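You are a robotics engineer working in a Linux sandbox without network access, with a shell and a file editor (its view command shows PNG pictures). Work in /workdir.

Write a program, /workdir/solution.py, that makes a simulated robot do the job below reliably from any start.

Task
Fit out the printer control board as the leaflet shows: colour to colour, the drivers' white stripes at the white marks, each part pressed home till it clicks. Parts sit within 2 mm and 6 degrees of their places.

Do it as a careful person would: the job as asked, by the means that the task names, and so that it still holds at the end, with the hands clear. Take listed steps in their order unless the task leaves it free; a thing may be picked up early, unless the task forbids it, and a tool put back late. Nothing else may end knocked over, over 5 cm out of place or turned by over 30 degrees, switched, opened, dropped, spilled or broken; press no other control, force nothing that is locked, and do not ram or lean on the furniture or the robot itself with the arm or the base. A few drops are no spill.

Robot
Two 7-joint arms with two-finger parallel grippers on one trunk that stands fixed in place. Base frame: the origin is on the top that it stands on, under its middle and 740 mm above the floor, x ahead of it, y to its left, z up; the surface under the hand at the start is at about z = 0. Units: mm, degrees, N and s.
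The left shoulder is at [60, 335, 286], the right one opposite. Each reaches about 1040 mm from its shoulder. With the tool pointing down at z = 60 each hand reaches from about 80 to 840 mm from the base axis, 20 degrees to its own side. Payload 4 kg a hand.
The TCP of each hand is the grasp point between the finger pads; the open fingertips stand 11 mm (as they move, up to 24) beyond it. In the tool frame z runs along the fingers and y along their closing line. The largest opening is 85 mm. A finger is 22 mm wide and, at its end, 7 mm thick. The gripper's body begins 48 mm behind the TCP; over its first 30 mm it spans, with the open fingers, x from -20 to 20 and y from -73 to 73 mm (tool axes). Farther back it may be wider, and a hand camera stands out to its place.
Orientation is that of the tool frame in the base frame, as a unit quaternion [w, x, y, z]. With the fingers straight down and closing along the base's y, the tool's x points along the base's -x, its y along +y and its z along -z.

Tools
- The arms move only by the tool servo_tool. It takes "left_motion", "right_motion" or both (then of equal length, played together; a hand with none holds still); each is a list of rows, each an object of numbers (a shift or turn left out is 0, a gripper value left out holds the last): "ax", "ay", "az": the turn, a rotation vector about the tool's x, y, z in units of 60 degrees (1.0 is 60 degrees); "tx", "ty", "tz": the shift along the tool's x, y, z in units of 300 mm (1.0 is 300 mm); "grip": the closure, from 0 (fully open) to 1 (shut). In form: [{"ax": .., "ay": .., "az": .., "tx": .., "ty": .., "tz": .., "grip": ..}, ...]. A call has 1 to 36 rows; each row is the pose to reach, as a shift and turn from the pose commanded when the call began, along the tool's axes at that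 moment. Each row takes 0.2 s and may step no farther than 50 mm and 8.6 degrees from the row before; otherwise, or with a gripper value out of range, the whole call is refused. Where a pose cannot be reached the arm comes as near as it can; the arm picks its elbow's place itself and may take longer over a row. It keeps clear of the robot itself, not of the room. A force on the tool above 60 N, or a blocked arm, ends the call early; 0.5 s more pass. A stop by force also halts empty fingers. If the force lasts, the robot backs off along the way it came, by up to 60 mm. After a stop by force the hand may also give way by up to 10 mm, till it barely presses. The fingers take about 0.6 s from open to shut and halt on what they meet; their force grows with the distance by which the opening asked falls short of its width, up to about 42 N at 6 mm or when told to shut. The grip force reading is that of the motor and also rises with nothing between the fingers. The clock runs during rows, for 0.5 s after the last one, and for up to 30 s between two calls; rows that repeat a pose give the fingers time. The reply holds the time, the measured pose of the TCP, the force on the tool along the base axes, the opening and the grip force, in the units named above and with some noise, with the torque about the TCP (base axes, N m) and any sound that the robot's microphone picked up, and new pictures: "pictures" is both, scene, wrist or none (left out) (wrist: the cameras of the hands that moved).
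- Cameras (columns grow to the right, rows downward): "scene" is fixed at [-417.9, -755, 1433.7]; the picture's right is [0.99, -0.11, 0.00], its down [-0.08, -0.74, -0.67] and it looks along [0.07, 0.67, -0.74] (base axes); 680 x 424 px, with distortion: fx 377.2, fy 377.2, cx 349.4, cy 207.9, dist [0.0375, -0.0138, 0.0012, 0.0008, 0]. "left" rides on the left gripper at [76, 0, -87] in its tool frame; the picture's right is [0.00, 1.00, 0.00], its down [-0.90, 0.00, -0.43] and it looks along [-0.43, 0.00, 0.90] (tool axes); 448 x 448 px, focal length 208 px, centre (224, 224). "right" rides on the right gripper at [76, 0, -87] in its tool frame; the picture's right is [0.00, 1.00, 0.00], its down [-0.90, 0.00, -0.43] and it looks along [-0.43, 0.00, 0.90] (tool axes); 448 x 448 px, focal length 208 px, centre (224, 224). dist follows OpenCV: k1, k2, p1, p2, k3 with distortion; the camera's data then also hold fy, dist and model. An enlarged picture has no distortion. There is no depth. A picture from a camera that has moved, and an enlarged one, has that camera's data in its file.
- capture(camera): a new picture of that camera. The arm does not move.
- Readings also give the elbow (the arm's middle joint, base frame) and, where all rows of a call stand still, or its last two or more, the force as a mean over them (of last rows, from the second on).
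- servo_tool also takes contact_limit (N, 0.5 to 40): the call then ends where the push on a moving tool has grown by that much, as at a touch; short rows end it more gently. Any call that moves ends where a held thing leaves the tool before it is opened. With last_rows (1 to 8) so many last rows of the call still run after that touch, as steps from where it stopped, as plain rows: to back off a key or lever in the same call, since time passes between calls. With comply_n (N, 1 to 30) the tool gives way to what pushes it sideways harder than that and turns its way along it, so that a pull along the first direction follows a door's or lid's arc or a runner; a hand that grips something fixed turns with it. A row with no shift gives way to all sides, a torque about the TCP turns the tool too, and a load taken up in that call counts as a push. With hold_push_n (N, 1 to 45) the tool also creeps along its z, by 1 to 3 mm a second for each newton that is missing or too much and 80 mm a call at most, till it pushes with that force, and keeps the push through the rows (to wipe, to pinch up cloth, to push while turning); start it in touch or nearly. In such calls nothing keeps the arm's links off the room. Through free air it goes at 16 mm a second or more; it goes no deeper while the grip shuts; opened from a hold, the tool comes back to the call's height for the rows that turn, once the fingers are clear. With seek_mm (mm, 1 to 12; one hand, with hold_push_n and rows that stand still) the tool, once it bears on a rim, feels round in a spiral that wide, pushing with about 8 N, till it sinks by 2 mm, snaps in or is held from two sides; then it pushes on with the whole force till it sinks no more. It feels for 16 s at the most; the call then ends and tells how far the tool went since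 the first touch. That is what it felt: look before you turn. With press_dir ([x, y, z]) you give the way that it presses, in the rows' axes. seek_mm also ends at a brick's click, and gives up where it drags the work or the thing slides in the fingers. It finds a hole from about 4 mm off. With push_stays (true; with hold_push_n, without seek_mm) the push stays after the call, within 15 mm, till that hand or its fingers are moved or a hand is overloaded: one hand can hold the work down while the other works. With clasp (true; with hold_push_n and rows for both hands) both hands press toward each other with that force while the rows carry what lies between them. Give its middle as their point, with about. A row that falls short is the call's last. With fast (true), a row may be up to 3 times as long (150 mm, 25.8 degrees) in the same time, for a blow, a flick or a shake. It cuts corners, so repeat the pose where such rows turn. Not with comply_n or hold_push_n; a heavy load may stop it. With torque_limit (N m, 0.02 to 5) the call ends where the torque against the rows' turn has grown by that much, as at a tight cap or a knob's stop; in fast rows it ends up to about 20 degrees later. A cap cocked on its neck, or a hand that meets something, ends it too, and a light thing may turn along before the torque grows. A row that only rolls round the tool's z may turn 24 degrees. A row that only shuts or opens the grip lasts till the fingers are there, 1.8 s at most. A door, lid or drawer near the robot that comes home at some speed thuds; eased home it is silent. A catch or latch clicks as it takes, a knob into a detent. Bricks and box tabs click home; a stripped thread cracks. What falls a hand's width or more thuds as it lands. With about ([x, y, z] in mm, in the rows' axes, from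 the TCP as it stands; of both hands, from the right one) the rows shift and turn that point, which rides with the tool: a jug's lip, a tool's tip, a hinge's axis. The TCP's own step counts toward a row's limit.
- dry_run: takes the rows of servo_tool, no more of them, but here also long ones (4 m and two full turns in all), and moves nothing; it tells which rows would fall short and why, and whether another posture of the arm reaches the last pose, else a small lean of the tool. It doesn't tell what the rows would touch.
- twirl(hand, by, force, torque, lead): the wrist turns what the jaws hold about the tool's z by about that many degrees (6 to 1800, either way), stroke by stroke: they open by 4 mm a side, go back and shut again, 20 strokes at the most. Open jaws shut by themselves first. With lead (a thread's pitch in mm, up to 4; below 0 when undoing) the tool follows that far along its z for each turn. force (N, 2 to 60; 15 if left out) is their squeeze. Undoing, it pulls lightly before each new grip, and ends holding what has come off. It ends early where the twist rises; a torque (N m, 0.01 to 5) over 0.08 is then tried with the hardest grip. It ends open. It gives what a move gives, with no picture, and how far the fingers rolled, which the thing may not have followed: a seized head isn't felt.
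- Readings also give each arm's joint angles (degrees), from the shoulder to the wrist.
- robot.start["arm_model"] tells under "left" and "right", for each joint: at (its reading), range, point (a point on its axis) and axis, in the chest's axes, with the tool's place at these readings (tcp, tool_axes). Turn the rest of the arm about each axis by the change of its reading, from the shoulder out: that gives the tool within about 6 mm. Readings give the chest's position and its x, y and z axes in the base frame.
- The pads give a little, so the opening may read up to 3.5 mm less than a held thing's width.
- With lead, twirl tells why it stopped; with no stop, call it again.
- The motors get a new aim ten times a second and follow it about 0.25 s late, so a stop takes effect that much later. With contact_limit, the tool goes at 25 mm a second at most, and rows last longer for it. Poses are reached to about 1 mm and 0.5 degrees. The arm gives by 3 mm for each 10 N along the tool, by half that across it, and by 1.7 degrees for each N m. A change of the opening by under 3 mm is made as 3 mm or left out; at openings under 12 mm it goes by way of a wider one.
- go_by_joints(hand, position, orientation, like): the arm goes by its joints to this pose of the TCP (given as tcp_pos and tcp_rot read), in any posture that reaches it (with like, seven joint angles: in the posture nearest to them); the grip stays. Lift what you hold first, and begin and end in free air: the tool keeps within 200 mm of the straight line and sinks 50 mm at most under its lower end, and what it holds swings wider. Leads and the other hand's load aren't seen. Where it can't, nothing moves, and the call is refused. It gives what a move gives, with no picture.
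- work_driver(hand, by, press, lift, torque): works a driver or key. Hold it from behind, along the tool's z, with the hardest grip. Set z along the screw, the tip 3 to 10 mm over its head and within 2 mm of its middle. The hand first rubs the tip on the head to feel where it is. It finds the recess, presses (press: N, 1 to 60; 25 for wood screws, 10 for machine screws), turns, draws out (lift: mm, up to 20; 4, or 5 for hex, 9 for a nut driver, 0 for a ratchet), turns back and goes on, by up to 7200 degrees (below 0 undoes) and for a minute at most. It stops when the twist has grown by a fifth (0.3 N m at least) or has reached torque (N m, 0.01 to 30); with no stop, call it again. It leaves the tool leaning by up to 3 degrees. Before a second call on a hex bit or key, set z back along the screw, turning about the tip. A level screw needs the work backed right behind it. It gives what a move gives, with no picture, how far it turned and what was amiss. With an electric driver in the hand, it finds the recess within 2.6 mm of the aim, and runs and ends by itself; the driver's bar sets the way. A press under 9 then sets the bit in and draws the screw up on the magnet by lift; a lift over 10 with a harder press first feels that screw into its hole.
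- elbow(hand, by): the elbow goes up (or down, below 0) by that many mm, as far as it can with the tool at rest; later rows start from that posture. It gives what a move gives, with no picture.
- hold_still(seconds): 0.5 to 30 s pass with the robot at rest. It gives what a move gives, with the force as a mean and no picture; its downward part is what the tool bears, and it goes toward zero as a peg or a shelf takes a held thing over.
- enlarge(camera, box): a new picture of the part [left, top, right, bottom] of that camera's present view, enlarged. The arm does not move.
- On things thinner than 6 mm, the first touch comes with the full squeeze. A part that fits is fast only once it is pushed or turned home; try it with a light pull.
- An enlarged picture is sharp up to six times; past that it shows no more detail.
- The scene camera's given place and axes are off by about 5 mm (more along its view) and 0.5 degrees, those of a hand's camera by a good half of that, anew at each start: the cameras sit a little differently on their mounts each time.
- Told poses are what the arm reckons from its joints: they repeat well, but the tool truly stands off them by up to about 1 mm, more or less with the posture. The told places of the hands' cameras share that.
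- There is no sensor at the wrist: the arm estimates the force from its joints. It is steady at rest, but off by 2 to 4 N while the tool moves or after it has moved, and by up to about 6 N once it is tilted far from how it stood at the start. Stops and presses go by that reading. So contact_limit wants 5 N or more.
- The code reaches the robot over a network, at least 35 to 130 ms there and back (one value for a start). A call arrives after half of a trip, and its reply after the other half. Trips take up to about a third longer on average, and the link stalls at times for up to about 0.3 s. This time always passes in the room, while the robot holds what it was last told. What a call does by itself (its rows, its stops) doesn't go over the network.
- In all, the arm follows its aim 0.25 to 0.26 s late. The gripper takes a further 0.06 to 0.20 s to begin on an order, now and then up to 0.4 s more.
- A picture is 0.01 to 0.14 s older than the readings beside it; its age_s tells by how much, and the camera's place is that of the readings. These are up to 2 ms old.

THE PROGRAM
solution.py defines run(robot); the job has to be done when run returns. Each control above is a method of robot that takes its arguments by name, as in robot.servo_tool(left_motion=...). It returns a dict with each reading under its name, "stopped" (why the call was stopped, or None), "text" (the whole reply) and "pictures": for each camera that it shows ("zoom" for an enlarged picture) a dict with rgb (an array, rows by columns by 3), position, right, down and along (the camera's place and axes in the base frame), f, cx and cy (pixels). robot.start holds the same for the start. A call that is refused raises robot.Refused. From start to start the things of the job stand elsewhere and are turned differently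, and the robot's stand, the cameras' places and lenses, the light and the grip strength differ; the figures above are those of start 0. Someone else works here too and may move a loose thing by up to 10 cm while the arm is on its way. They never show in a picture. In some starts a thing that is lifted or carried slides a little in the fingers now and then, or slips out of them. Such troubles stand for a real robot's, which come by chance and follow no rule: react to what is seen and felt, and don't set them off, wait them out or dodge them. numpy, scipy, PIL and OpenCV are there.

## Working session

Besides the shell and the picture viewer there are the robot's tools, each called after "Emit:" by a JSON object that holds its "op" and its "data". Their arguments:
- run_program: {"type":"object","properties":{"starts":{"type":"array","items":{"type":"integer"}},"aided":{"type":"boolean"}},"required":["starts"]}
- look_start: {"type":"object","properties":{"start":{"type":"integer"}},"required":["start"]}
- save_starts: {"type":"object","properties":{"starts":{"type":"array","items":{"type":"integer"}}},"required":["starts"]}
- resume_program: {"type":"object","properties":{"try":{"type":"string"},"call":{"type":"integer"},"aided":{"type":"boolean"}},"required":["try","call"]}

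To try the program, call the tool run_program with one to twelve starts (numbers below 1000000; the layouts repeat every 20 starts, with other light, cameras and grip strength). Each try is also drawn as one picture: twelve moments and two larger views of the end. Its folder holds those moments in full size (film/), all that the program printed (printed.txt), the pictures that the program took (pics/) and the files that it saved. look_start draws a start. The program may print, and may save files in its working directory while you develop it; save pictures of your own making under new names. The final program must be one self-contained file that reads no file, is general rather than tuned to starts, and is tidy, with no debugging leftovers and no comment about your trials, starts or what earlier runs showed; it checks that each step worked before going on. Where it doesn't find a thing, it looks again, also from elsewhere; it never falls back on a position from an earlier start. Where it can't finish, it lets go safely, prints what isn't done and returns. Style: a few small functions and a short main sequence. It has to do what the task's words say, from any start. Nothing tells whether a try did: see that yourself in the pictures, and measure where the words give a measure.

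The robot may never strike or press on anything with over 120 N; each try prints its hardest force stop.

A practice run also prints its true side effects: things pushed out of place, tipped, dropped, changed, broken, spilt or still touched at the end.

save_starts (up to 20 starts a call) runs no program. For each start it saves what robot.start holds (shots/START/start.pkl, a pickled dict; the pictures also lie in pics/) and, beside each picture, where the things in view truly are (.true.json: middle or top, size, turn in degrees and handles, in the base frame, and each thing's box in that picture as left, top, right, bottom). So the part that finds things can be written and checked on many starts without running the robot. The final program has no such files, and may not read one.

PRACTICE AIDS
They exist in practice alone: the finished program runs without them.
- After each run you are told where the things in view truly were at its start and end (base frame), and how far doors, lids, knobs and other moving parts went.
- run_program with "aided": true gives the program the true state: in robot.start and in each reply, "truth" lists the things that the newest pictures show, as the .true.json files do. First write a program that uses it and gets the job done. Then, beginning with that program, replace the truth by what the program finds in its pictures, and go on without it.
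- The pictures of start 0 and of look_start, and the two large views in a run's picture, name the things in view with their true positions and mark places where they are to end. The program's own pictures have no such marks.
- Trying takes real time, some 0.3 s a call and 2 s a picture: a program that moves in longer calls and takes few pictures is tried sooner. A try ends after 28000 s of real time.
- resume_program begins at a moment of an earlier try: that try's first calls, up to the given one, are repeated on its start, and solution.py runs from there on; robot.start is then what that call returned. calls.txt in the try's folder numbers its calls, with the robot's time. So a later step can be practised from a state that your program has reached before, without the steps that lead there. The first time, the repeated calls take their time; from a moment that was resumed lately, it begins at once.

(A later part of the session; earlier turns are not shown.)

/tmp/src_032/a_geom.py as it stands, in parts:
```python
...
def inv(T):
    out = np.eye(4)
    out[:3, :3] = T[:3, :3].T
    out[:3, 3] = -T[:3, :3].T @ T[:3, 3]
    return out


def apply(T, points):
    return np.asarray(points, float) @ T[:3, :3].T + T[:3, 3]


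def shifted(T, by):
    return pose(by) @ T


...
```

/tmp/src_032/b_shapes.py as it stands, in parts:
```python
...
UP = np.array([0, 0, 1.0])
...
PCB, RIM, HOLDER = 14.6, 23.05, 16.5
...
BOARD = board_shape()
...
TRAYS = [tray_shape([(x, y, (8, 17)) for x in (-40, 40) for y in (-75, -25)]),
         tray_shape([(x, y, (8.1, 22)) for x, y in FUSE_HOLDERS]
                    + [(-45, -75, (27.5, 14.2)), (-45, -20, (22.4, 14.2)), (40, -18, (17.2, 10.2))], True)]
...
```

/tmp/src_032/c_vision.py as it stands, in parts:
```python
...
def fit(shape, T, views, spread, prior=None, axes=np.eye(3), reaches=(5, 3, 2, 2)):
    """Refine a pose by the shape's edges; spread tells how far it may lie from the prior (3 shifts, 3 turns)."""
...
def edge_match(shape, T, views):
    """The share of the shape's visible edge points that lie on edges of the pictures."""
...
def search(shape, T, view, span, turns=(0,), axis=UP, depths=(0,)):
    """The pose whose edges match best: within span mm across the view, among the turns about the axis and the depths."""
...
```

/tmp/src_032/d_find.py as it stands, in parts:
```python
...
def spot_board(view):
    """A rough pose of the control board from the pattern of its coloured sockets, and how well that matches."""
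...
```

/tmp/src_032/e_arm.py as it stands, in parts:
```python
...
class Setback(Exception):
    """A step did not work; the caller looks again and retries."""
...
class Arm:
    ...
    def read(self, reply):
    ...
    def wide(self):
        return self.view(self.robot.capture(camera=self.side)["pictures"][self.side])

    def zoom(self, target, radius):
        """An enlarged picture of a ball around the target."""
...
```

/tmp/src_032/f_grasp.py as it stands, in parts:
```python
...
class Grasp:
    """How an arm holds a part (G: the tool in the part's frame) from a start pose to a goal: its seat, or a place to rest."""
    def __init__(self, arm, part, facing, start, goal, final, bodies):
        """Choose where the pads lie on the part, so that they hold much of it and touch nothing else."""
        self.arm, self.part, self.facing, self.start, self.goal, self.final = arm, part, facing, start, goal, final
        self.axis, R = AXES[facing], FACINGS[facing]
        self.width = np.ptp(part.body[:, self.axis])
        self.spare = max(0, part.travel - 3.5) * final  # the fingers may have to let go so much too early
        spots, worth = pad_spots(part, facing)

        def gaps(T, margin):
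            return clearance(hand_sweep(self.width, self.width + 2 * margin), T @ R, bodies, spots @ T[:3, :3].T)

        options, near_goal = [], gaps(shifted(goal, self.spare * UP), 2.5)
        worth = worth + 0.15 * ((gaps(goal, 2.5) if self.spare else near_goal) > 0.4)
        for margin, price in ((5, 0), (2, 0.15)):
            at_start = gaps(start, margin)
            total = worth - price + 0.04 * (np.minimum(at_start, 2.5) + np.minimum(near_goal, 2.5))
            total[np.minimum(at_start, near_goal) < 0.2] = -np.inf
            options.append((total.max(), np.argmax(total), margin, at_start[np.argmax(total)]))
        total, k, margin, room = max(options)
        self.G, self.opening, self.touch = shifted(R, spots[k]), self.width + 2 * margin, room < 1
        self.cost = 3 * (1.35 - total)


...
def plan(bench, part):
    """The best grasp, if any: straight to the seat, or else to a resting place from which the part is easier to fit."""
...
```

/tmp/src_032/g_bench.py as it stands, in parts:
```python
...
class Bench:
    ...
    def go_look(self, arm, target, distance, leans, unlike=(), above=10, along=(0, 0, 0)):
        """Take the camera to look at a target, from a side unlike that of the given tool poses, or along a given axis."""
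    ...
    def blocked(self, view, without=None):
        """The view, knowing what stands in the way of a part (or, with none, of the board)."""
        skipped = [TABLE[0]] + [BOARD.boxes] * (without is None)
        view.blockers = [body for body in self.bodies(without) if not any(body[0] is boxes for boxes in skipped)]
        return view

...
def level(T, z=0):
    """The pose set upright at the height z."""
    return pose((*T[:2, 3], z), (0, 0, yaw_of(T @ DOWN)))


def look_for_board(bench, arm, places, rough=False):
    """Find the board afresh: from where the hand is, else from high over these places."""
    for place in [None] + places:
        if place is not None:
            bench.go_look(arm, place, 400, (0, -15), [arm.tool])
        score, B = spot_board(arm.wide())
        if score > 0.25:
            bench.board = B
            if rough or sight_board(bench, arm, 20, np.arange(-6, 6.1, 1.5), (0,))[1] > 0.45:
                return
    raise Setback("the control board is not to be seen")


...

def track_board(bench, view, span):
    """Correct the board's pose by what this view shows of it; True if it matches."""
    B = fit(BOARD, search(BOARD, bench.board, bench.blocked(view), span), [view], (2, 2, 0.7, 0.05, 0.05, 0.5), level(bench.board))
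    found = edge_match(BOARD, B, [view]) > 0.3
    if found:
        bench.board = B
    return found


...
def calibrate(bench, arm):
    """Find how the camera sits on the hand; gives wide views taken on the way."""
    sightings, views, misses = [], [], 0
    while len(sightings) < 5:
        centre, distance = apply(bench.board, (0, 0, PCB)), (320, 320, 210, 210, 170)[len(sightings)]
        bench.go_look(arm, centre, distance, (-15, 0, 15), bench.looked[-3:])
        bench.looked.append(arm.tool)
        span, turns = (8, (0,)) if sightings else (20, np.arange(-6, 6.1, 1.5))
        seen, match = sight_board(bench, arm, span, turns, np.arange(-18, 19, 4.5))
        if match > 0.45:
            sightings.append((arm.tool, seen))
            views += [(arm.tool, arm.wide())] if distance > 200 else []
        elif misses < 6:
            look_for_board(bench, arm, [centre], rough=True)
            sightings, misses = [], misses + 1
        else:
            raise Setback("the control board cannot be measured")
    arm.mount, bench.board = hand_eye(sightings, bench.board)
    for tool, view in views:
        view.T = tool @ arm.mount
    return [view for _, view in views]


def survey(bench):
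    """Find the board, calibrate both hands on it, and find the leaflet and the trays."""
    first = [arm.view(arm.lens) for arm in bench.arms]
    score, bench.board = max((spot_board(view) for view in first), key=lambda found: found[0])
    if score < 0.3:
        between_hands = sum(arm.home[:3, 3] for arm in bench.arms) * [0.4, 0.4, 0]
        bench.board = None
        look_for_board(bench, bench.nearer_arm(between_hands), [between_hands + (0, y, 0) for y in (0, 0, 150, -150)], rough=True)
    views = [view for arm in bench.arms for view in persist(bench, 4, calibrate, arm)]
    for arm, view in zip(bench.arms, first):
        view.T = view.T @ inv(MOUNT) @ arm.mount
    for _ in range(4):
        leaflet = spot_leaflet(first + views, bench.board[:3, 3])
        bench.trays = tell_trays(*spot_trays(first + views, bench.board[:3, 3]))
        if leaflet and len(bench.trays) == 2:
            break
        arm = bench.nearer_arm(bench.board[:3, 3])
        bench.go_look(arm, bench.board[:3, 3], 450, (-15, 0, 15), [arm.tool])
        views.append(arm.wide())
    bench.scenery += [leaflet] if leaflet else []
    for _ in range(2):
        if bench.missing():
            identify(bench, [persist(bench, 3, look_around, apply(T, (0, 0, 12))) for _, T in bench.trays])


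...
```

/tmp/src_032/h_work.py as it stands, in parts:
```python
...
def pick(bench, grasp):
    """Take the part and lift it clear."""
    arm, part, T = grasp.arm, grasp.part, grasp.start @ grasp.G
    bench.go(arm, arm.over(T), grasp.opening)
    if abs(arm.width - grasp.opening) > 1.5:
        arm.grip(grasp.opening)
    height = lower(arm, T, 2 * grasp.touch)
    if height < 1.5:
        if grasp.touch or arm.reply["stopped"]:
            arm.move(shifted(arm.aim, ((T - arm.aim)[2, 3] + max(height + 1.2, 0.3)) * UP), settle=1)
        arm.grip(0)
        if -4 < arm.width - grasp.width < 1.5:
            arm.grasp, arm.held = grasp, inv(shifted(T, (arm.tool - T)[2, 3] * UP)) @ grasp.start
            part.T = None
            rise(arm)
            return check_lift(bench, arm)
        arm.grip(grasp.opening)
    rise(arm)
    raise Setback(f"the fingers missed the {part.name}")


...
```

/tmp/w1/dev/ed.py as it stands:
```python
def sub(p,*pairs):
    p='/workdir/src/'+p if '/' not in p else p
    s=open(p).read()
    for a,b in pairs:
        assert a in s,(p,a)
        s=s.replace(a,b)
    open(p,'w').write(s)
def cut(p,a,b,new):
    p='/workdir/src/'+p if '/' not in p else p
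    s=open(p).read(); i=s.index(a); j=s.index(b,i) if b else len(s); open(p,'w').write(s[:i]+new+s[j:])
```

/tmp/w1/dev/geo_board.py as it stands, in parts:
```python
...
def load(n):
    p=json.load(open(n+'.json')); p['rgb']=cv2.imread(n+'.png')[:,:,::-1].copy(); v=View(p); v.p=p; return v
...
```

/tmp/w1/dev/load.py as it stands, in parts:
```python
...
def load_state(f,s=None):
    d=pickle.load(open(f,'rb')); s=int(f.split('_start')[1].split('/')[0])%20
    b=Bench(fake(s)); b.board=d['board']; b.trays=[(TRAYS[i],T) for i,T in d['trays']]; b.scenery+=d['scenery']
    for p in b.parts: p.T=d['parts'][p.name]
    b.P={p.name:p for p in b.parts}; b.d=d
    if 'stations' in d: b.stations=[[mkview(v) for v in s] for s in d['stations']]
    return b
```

```bash
cd /workdir; for d in runs/032_start*; do echo $d $(wc -l < $d/calls.txt) calls $(ls $d/pics | grep -c png) pics; tail -1 $d/calls.txt | cut -c1-150; done; ls -la --time-style=full-iso runs/032_start1009 | head; ls -la --time-style=full-iso runs/032_start1009/pics | awk '{print $7,$9}' | sed -n '4~60p'; ls -ld --time-style=full-iso runs/032*
```

```text
runs/032_start1000 856 calls 127 pics
856 1127.7 s go_by_joints
runs/032_start1001 930 calls 141 pics
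930 1278.8 s go_by_joints
runs/032_start1002 858 calls 127 pics
858 1206.8 s go_by_joints
runs/032_start1003 4 calls 3 pics
4 17.9 s go_by_joints
runs/032_start1004 4 calls 3 pics
4 18.4 s go_by_joints
runs/032_start1005 942 calls 135 pics
942 1229.9 s go_by_joints
runs/032_start1006 913 calls 135 pics
913 1244.0 s go_by_joints
runs/032_start1007 835 calls 122 pics
835 1151.2 s go_by_joints
runs/032_start1008 844 calls 125 pics
844 1095.7 s go_by_joints
runs/032_start1009 935 calls 147 pics
935 2185.9 s go_by_joints
total 1480
drwxr-xr-x   4 agent agent    4096 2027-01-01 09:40:18.564344323 +0000 .
drwxr-xr-x 140 agent agent    4096 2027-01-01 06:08:54.759880740 +0000 ..
-rw-r--r--   1 agent agent   20632 1970-01-01 00:00:00.000000000 +0000 calls.txt
drwxr-xr-x   2 agent agent    4096 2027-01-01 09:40:18.196344310 +0000 film
-rw-r--r--   1 agent agent 1365187 1970-01-01 00:00:00.000000000 +0000 film.png
drwxr-xr-x   2 agent agent   12288 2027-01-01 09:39:04.817862327 +0000 pics
-rw-r--r--   1 agent agent     251 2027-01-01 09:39:05.772341663 +0000 printed.txt
-rw-r--r--   1 agent agent   92416 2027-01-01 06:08:28.656531881 +0000 solution.py
00:00:00.000000000 000_left.json
00:00:00.000000000 095_left.json
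00:00:00.000000000 234_zoom.json
00:00:00.000000000 447_zoom.json
00:00:00.000000000 615_zoom.json
drwxr-xr-x 4 agent agent 4096 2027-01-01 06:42:30.099954400 +0000 runs/032_start1000
drwxr-xr-x 4 agent agent 4096 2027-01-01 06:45:31.727961038 +0000 runs/032_start1001
drwxr-xr-x 4 agent agent 4096 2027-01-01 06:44:35.747958992 +0000 runs/032_start1002
drwxr-xr-x 4 agent agent 4096 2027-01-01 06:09:11.979881370 +0000 runs/032_start1003
drwxr-xr-x 4 agent agent 4096 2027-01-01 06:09:04.167881084 +0000 runs/032_start1004
drwxr-xr-x 4 agent agent 4096 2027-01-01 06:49:16.075969238 +0000 runs/032_start1005
drwxr-xr-x 4 agent agent 4096 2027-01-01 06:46:01.103962112 +0000 runs/032_start1006
drwxr-xr-x 4 agent agent 4096 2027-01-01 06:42:29.343954372 +0000 runs/032_start1007
drwxr-xr-x 4 agent agent 4096 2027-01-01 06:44:44.691959319 +0000 runs/032_start1008
drwxr-xr-x 4 agent agent 4096 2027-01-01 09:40:18.564344323 +0000 runs/032_start1009
```

```bash
cd /workdir; python3 - <<'EOF'
L=[l.split() for l in open('runs/032_start1009/calls.txt') if l[0].isdigit()]
t=0;out=[]
for l in L:
    if float(l[1])-t>14: out.append((l[0],round(float(l[1])-t),l[3]))
    t=float(l[1])
print(len(out)); print(out)
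EOF
cat runs/032_start1009/printed.txt; head -3 runs/032_start1009/calls.txt; ls runs/030_start*/state* | head
```

```text
32
[('114', 30, 'dry_run'), ('284', 30, 'dry_run'), ('308', 30, 'dry_run'), ('315', 31, 'servo_tool'), ('342', 30, 'dry_run'), ('364', 30, 'dry_run'), ('386', 30, 'dry_run'), ('416', 30, 'dry_run'), ('431', 31, 'servo_tool'), ('443', 30, 'dry_run'), ('464', 30, 'dry_run'), ('478', 30, 'dry_run'), ('493', 32, 'servo_tool'), ('512', 30, 'dry_run'), ('527', 30, 'dry_run'), ('542', 32, 'servo_tool'), ('560', 30, 'dry_run'), ('583', 30, 'dry_run'), ('607', 30, 'dry_run'), ('629', 30, 'dry_run'), ('651', 32, 'servo_tool'), ('676', 30, 'dry_run'), ('697', 32, 'servo_tool'), ('722', 31, 'servo_tool'), ('759', 30, 'dry_run'), ('782', 31, 'servo_tool'), ('808', 30, 'dry_run'), ('830', 30, 'dry_run'), ('853', 30, 'dry_run'), ('874', 30, 'dry_run'), ('896', 30, 'dry_run'), ('928', 30, 'dry_run')]
Stopped: the blue driver could not be fitted. Not fitted: blue driver, yellow driver, red heatsink, green heatsink, blue heatsink, yellow heatsink, red fuse, blue fuse, green terminal block, orange terminal block, purple radio module, teal fan bridge
1 1.5 s servo_tool
2 9.3 s go_by_joints
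3 9.4 s dry_run
runs/030_start1011/state_00.pkl
runs/030_start1011/state_01.pkl
runs/030_start1011/state_02.pkl
runs/030_start1011/state_03.pkl
runs/030_start1011/state_04.pkl
runs/030_start1011/state_05.pkl
runs/030_start1011/state_06.pkl
runs/030_start1011/state_07.pkl
runs/030_start1011/state_08.pkl
runs/030_start1011/state_09.pkl
```

```bash
cd /workdir; cat > dev/t_plan9.py <<'EOF'
exec(open('/workdir/dev/load.py').read())
import signal
b=load_state('/workdir/runs/030_start1011/state_02.pkl')
p=b.P['blue driver']
t=time.process_time(); g=plan(b,p); print('normal',time.process_time()-t,g and (g.cost,g.final),flush=True)
# a false board on the drivers' tray
T=[T for s,T in b.trays if s is TRAYS[1]][0]
b.board=shifted(T,np.array([20,10,0.]))
n=[0]; _G=Grasp.__init__
def G(self,*a): n[0]+=1; _G(self,*a)
Grasp.__init__=G
def alarm(*a): print('still going after 200 s, grasps',n[0]); sys.exit()
signal.signal(signal.SIGALRM,alarm); signal.alarm(200)
t=time.process_time(); g=plan(b,p); print('false board',time.process_time()-t,n[0],g and (g.cost,g.final),flush=True)
b.bodies0=b.bodies
b.bodies=lambda without=None: b.bodies0(without)+[(np.array([[(-30,-30,0),(30,30,12.)]]),b.board@p.seat)]
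n[0]=0;t=time.process_time(); g=plan(b,p); print('seat blocked',time.process_time()-t,n[0],g and (g.cost,g.final),flush=True)
EOF
timeout 500 python3 dev/t_plan9.py
```

```text
normal 1.8942601190000001 (np.float64(1.1049654566876286), True)
false board 1.4670278200000002 17 (np.float64(1.0287537647425418), True)
still going after 200 s, grasps 3001
```

```bash
cd /workdir; python3 - <<'EOF'
import glob
for d in sorted(glob.glob('runs/029_start*')+glob.glob('runs/031_start*')+glob.glob('runs/032_start100[0-8]')):
    L=[l.split() for l in open(d+'/calls.txt') if l[0].isdigit()]
    t=0;out=[]
    for l in L:
        if float(l[1])-t>12 and l[3]=='dry_run': out.append(round(float(l[1])-t))
        t=float(l[1])
    print(d,out)
EOF
head -20 src/a_geom.py; cat dev/dbg2.py | head -40
```

```text
runs/029_start1010 [30, 30]
runs/029_start1011 [30, 30, 30, 30]
runs/029_start1012 [30, 22]
runs/029_start1013 []
runs/029_start1014 [30, 14, 17]
runs/029_start1015 [27]
runs/029_start1016 [27, 24]
runs/029_start1017 [30, 25, 30]
runs/029_start1018 [30, 15, 14]
runs/029_start1019 [30, 30, 30]
runs/031_start83 [30, 28, 14, 18]
runs/031_start87 [23]
runs/031_start88 [22]
runs/031_start89 [30, 14, 15, 19]
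runs/031_start90 []
runs/031_start94 [30]
runs/031_start96 [30, 24]
runs/031_start97 [17, 13, 20]
runs/032_start1000 [30, 21]
runs/032_start1001 [30, 30]
runs/032_start1002 [29, 30]
runs/032_start1003 []
runs/032_start1004 []
runs/032_start1005 [30, 30, 30]
runs/032_start1006 [30, 13, 30]
runs/032_start1007 [30, 24]
runs/032_start1008 [30, 30, 29]
"""Fit out the printer control board: drivers, heatsinks, fuses, terminal blocks, radio module, fan bridge.

The hands' cameras find the board, the trays and the parts by matching their shapes. Each part is taken (and, if it
lies badly, laid down and taken anew), aimed by a picture, pushed in till it clicks, and looked at in its place.
"""
import contextlib
import functools
import itertools
import re

import cv2
import numpy as np
from scipy.optimize import least_squares
from scipy.spatial import KDTree
from scipy.spatial.transform import Rotation


# ---------------------------------------------------------------- poses (4 x 4 matrices, mm and degrees)

def pose(at=(0, 0, 0), turn=(0, 0, 0)):


def _wrap(name, before=None, after=None):
    f=globals()[name]
    def g(*a,**k):
        s=before(*a,**k) if before else None
        r=f(*a,**k)
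        if after: after(r,s,*a,**k)
        return r
    globals()[name]=g
def off(A,B): D=inv(A)@B; return np.r_[D[:3,3],turn_of(D)].round(1)+0
def show(g): return f"{g.arm.side:5} {'final' if g.final else 'REST '} cost {g.cost:.2f} axis {g.axis} open+{g.opening-g.width:.0f} touch {int(g.touch)} start {station(g.start@g.G).round()[:6]+0} goal {station(g.goal@g.G).round()[:6]+0}"
T0=time.time()
def _fp(b,p): LAST['part']=p; log('==',p.name,'t',LAST['t'],'real %.0f'%(time.time()-T0)); pickle.dump(state(b),open(f"state_{b.parts.index(p):02d}.pkl",'wb'))
_wrap('fit_part',_fp)
_wrap('plan',lambda *a: time.time(),lambda r,s,b,p: log(' plan',show(r) if r else 'NO WAY','%.0fs'%(time.time()-s)))
def _loc(r,s,b,p,T,v,span): log('  locate',save('loc '+p.name,v,(p.shape,r[0]),(BOARD,b.board),*b.trays),off(T,r[0]),'match %.2f like %.2f'%(r[1],b.likeness(p,r[0],v)),'twin %.2f'%b.likeness(p,r[0]@p.twin,v))
_wrap('locate',None,_loc)
_wrap('track_trays',lambda b,v: list(b.trays),lambda r,s,b,v: [log('  tray',off(x[1],y[1])[[0,1,5]]) for x,y in zip(s,b.trays) if x[1] is not y[1]])
_wrap('track_trays',None,lambda r,s,b,v: 'held' in LAST and log('  holder',save('hold',v,LAST.pop('held'),*b.trays)))
_wrap('spot_leaflet',None,lambda r,s,*a: log('leaflet',r and [apply(r[1],c).round()[:2] for c in corners(r[0])[[1,5]]]))
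_wrap('lower',None,lambda r,s,arm,T,*a: log('  lower %.1f'%r,(arm.tool-T)[:2,3].round(1),'stop' if arm.reply['stopped'] else ''))
_wrap('drag_clear',None,lambda r,s,b,p: log('  DRAGGED to',p.last_seen))
_wrap('pick',None,lambda r,s,b,g: log('  picked w %.1f of %.1f'%(g.arm.width,g.width)))
def _th(r,s,arm,v):
    p=arm.grasp.part; log('  held',(apply(arm.held,p.middle)-apply(s,p.middle)).round(1)+0,turn_of(arm.held@inv(s)).round(1)+0,'match %.2f'%edge_match(p.shape,arm.tool@arm.held,[v]),'w',arm.width); LAST['held']=(p.shape,arm.tool@arm.held); LAST['extra']=dict(name=p.name,tool=arm.tool,prior=s,width=arm.grasp.width,mount=arm.mount)
_wrap('track_held',lambda arm,v: arm.held,_th)
_wrap('hang_lower',lambda arm,by: arm.held,lambda r,s,arm,by: log('  HANG %.1f'%by,(arm.held-s)[:3,3].round(1)))
def _tb(r,s,b,v,span):
    n=save('aim',v,(BOARD,b.board),LAST.pop('held')) if 'held' in LAST else ''
    log('  board',n,r,off(s,b.board)[[0,1,2,5]],'match %.2f'%edge_match(BOARD,b.board,[v]))
_wrap('track_board',lambda b,v,s: b.board,_tb)
def _pu(r,s,b,arm,rest,limit,depth):
    p=LAST["part"]
    h=(arm.tool@arm.held)[2,3]-p.seat[2,3] if arm.grasp else arm.tool[2,3]-p.seat[2,3]-p.top-tip_length(0)
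    log('  push',limit,'from %.1f'%(h+s[0]-arm.tool[2,3]),s[1].round(),'to %.1f'%h,(arm.force-rest).round(),'clicked' if b.clicked() else '','w',arm.width)
_wrap('push',lambda b,arm,rest,*a: (arm.tool[2,3],arm.force-rest),_pu)
_wrap('way_round',None,lambda r,s,b,p,T,v,*a: (r<0 or len(p.turns)==1 and p.inserted) and log('  way round',save('way '+p.name,v,(p.shape,T)),r,'%.2f %.2f'%(b.likeness(p,T,v),b.likeness(p,T@p.twin,v))))
_adv=advance
def advance(b,p):
```

```bash
cd /workdir; python3 - <<'EOF'
exec(open('dev/ed.py').read())
sub('h_work.py',("if -4 < arm.width - grasp.width < 1.5:","if -2 < arm.width - grasp.width < 1.5:"))
cut('g_bench.py','def look_for_board','def track_board','''def look_for_board(bench, arm, places):
    """Find the board afresh by its colours and prove it by its edges: from where the hand is, else from high over these places."""
    known = bench.board
    for place in [None] + places:
        with contextlib.suppress(Setback):
            if place is not None:
                bench.go_look(arm, place, 400, (0, -15), [arm.tool])
            score, B = spot_board(arm.wide())
            if score > 0.25:
                bench.board = B
                if sight_board(bench, arm, True)[1] > 0.45:
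                    return
                bench.board = known
    raise Setback("the control board is not to be seen")


def sight_board(bench, arm, roughly_known):
    """Measure the whole board in one picture; gives its pose in the camera's frame and how well it matched."""
    view = bench.blocked(arm.zoom(apply(bench.board, (0, 0, PCB)), 100))
    span, turns = (20, np.arange(-6, 6.1, 1.5)) if roughly_known else (8, (0,))
    B = search(BOARD, bench.board, view, span, turns, depths=np.arange(-18, 19, 4.5))
    B = fit(BOARD, B, [view], (5, 5, 5, 2, 2, 2), reaches=(4, 3, 2, 2, 2))
    match = edge_match(BOARD, B, [view])
    if match > 0.45:
        bench.board = level(B)
    return inv(view.T) @ B, match


''')
sub('g_bench.py',('''        span, turns = (8, (0,)) if sightings else (20, np.arange(-6, 6.1, 1.5))
        seen, match = sight_board(bench, arm, span, turns, np.arange(-18, 19, 4.5))
''','''        seen, match = sight_board(bench, arm, not sightings)
'''),("look_for_board(bench, arm, [centre], rough=True)","look_for_board(bench, arm, [centre] * 2)"),
("    if score < 0.3:\n","    if score < 0.6:\n"),
("for y in (0, 0, 150, -150)], rough=True)","for y in (0, 0, 150, -150)])"))
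sub('f_grasp.py',('''        options, near_goal = [], gaps(shifted(goal, self.spare * UP), 2.5)
''','''        options, near_goal = [], gaps(shifted(goal, self.spare * UP), 2.5)
        if near_goal.max() < 0.2:
            self.cost = np.inf
            return
'''))
EOF
diff -r /tmp/src_032 src; timeout 400 python3 dev/t_plan9.py; cat dev/dbg3.py
```

```text
diff -r /tmp/src_032/f_grasp.py src/f_grasp.py
24a25,27
>         if near_goal.max() < 0.2:
>             self.cost = np.inf
>             return
diff -r /tmp/src_032/g_bench.py src/g_bench.py
96,97c96,98
< def look_for_board(bench, arm, places, rough=False):
<     """Find the board afresh: from where the hand is, else from high over these places."""
---
> def look_for_board(bench, arm, places):
>     """Find the board afresh by its colours and prove it by its edges: from where the hand is, else from high over these places."""
>     known = bench.board
99,105c100,108
<         if place is not None:
<             bench.go_look(arm, place, 400, (0, -15), [arm.tool])
<         score, B = spot_board(arm.wide())
<         if score > 0.25:
<             bench.board = B
<             if rough or sight_board(bench, arm, 20, np.arange(-6, 6.1, 1.5), (0,))[1] > 0.45:
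<                 return
---
>         with contextlib.suppress(Setback):
>             if place is not None:
>                 bench.go_look(arm, place, 400, (0, -15), [arm.tool])
>             score, B = spot_board(arm.wide())
>             if score > 0.25:
>                 bench.board = B
>                 if sight_board(bench, arm, True)[1] > 0.45:
>                     return
>                 bench.board = known
109c112
< def sight_board(bench, arm, span, turns, depths):
---
> def sight_board(bench, arm, roughly_known):
112c115,116
<     B = search(BOARD, bench.board, view, span, turns, depths=depths)
---
>     span, turns = (20, np.arange(-6, 6.1, 1.5)) if roughly_known else (8, (0,))
>     B = search(BOARD, bench.board, view, span, turns, depths=np.arange(-18, 19, 4.5))
171,172c175
<         span, turns = (8, (0,)) if sightings else (20, np.arange(-6, 6.1, 1.5))
<         seen, match = sight_board(bench, arm, span, turns, np.arange(-18, 19, 4.5))
---
>         seen, match = sight_board(bench, arm, not sightings)
177c180
<             look_for_board(bench, arm, [centre], rough=True)
---
>             look_for_board(bench, arm, [centre] * 2)
191c194
<     if score < 0.3:
---
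>     if score < 0.6:
194c197
<         look_for_board(bench, bench.nearer_arm(between_hands), [between_hands + (0, y, 0) for y in (0, 0, 150, -150)], rough=True)
---
>         look_for_board(bench, bench.nearer_arm(between_hands), [between_hands + (0, y, 0) for y in (0, 0, 150, -150)])
diff -r /tmp/src_032/h_work.py src/h_work.py
92c92
<         if -4 < arm.width - grasp.width < 1.5:
---
>         if -2 < arm.width - grasp.width < 1.5:
normal 1.5091536900000002 (np.float64(1.1049654566876286), True)
false board 1.18097603 17 (np.float64(1.0287537647425418), True)
seat blocked 133.625894911 5385 (np.float64(0.13967119995881483), False)


cv2.setNumThreads(1)
TRUTH={}; CUR={}
def tname(p): return {'driver':p.colour+' stepper driver','heatsink':p.colour+' heat sink','radio module':'radio module','fan bridge':'fan bridge'}.get(p.kind,p.name)
class Proxy:
    def __init__(s,r): s.r=r; s.start=r.start; s.Refused=r.Refused; s.note(r.start); s.spent={}
    def note(s,reply):
        for t in reply.get('truth') or []:
            t=dict({'yaw':0,'tilt':0},**t); o=TRUTH.get(t['name']); c=np.array(t['centre'])
            if o and t['name']!=CUR.get('name') and (np.abs(c-o['centre']).max()>2.5 or (abs(wrap(t['yaw']-o['yaw']))>4 and t['tilt']<45)):
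                log('    MOVED',t['name'],o['centre'],o['yaw'],o['tilt'],'->',t['centre'],t['yaw'],t['tilt'],'t',o['t'],reply.get('t'))
            TRUTH[t['name']]=dict(t,t=reply.get('t'))
    def __getattr__(s,k):
        f=getattr(s.r,k)
        def g(**a):
            t=time.time(); r=f(**a); e=s.spent.setdefault(k,[0,0]); e[0]+=1; e[1]+=time.time()-t; s.note(r); return r
        return g
def terr(p,T,frame=np.eye(4)):
    t=TRUTH.get(tname(p))
    return '' if not t else f"TRUE {((np.array(t['centre'])-apply(T,p.middle))@frame[:3,:3]).round(1)+0} yaw {t['yaw']:.0f} tilt {t['tilt']}/{np.degrees(np.arccos(np.clip(T[2,2],-1,1))):.0f}"
def _th3(r,s,arm,v):
    p=arm.grasp.part
    if TRUTH: log('       ',terr(p,arm.tool@arm.held,arm.tool)); LAST['extra']['truth']=TRUTH.get(tname(p))
_wrap('track_held',None,_th3)
_wrap('locate',None,lambda r,s,b,p,*a: TRUTH and log('       ',terr(p,r[0])))
_fit3=fit_part; _adv3=advance
def advance(b,p):
    CUR['n']+=1
    if CUR['n']>14 or time.time()-T0>9000: raise KeyError
    _adv3(b,p)
def fit_part(b,p):
    CUR.update(name=tname(p),n=0)
    try: _fit3(b,p)
    except (Setback,KeyError): log('GAVE UP',p.name,'clicked',b.clicked()); b.arms[0].clicks+=sum(q.done for q in b.parts)-sum(a.clicks for a in b.arms)
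_run3=run
def run(robot):
    robot=Proxy(robot)
    try: _run3(robot)
    finally: log('spent',{k:(v[0],round(v[1])) for k,v in robot.spent.items()},'cpu %.0f'%time.process_time(),'rss',__import__('resource').getrusage(0).ru_maxrss//1024)
```

```bash
cd /workdir; ./build.sh dev/dbg.py dev/dbg2.py dev/dbg3.py; python3 -m pyflakes solution.py 2>/dev/null | head; python3 -c "import ast;ast.parse(open('solution.py').read())"
```

```text
(no output)
```

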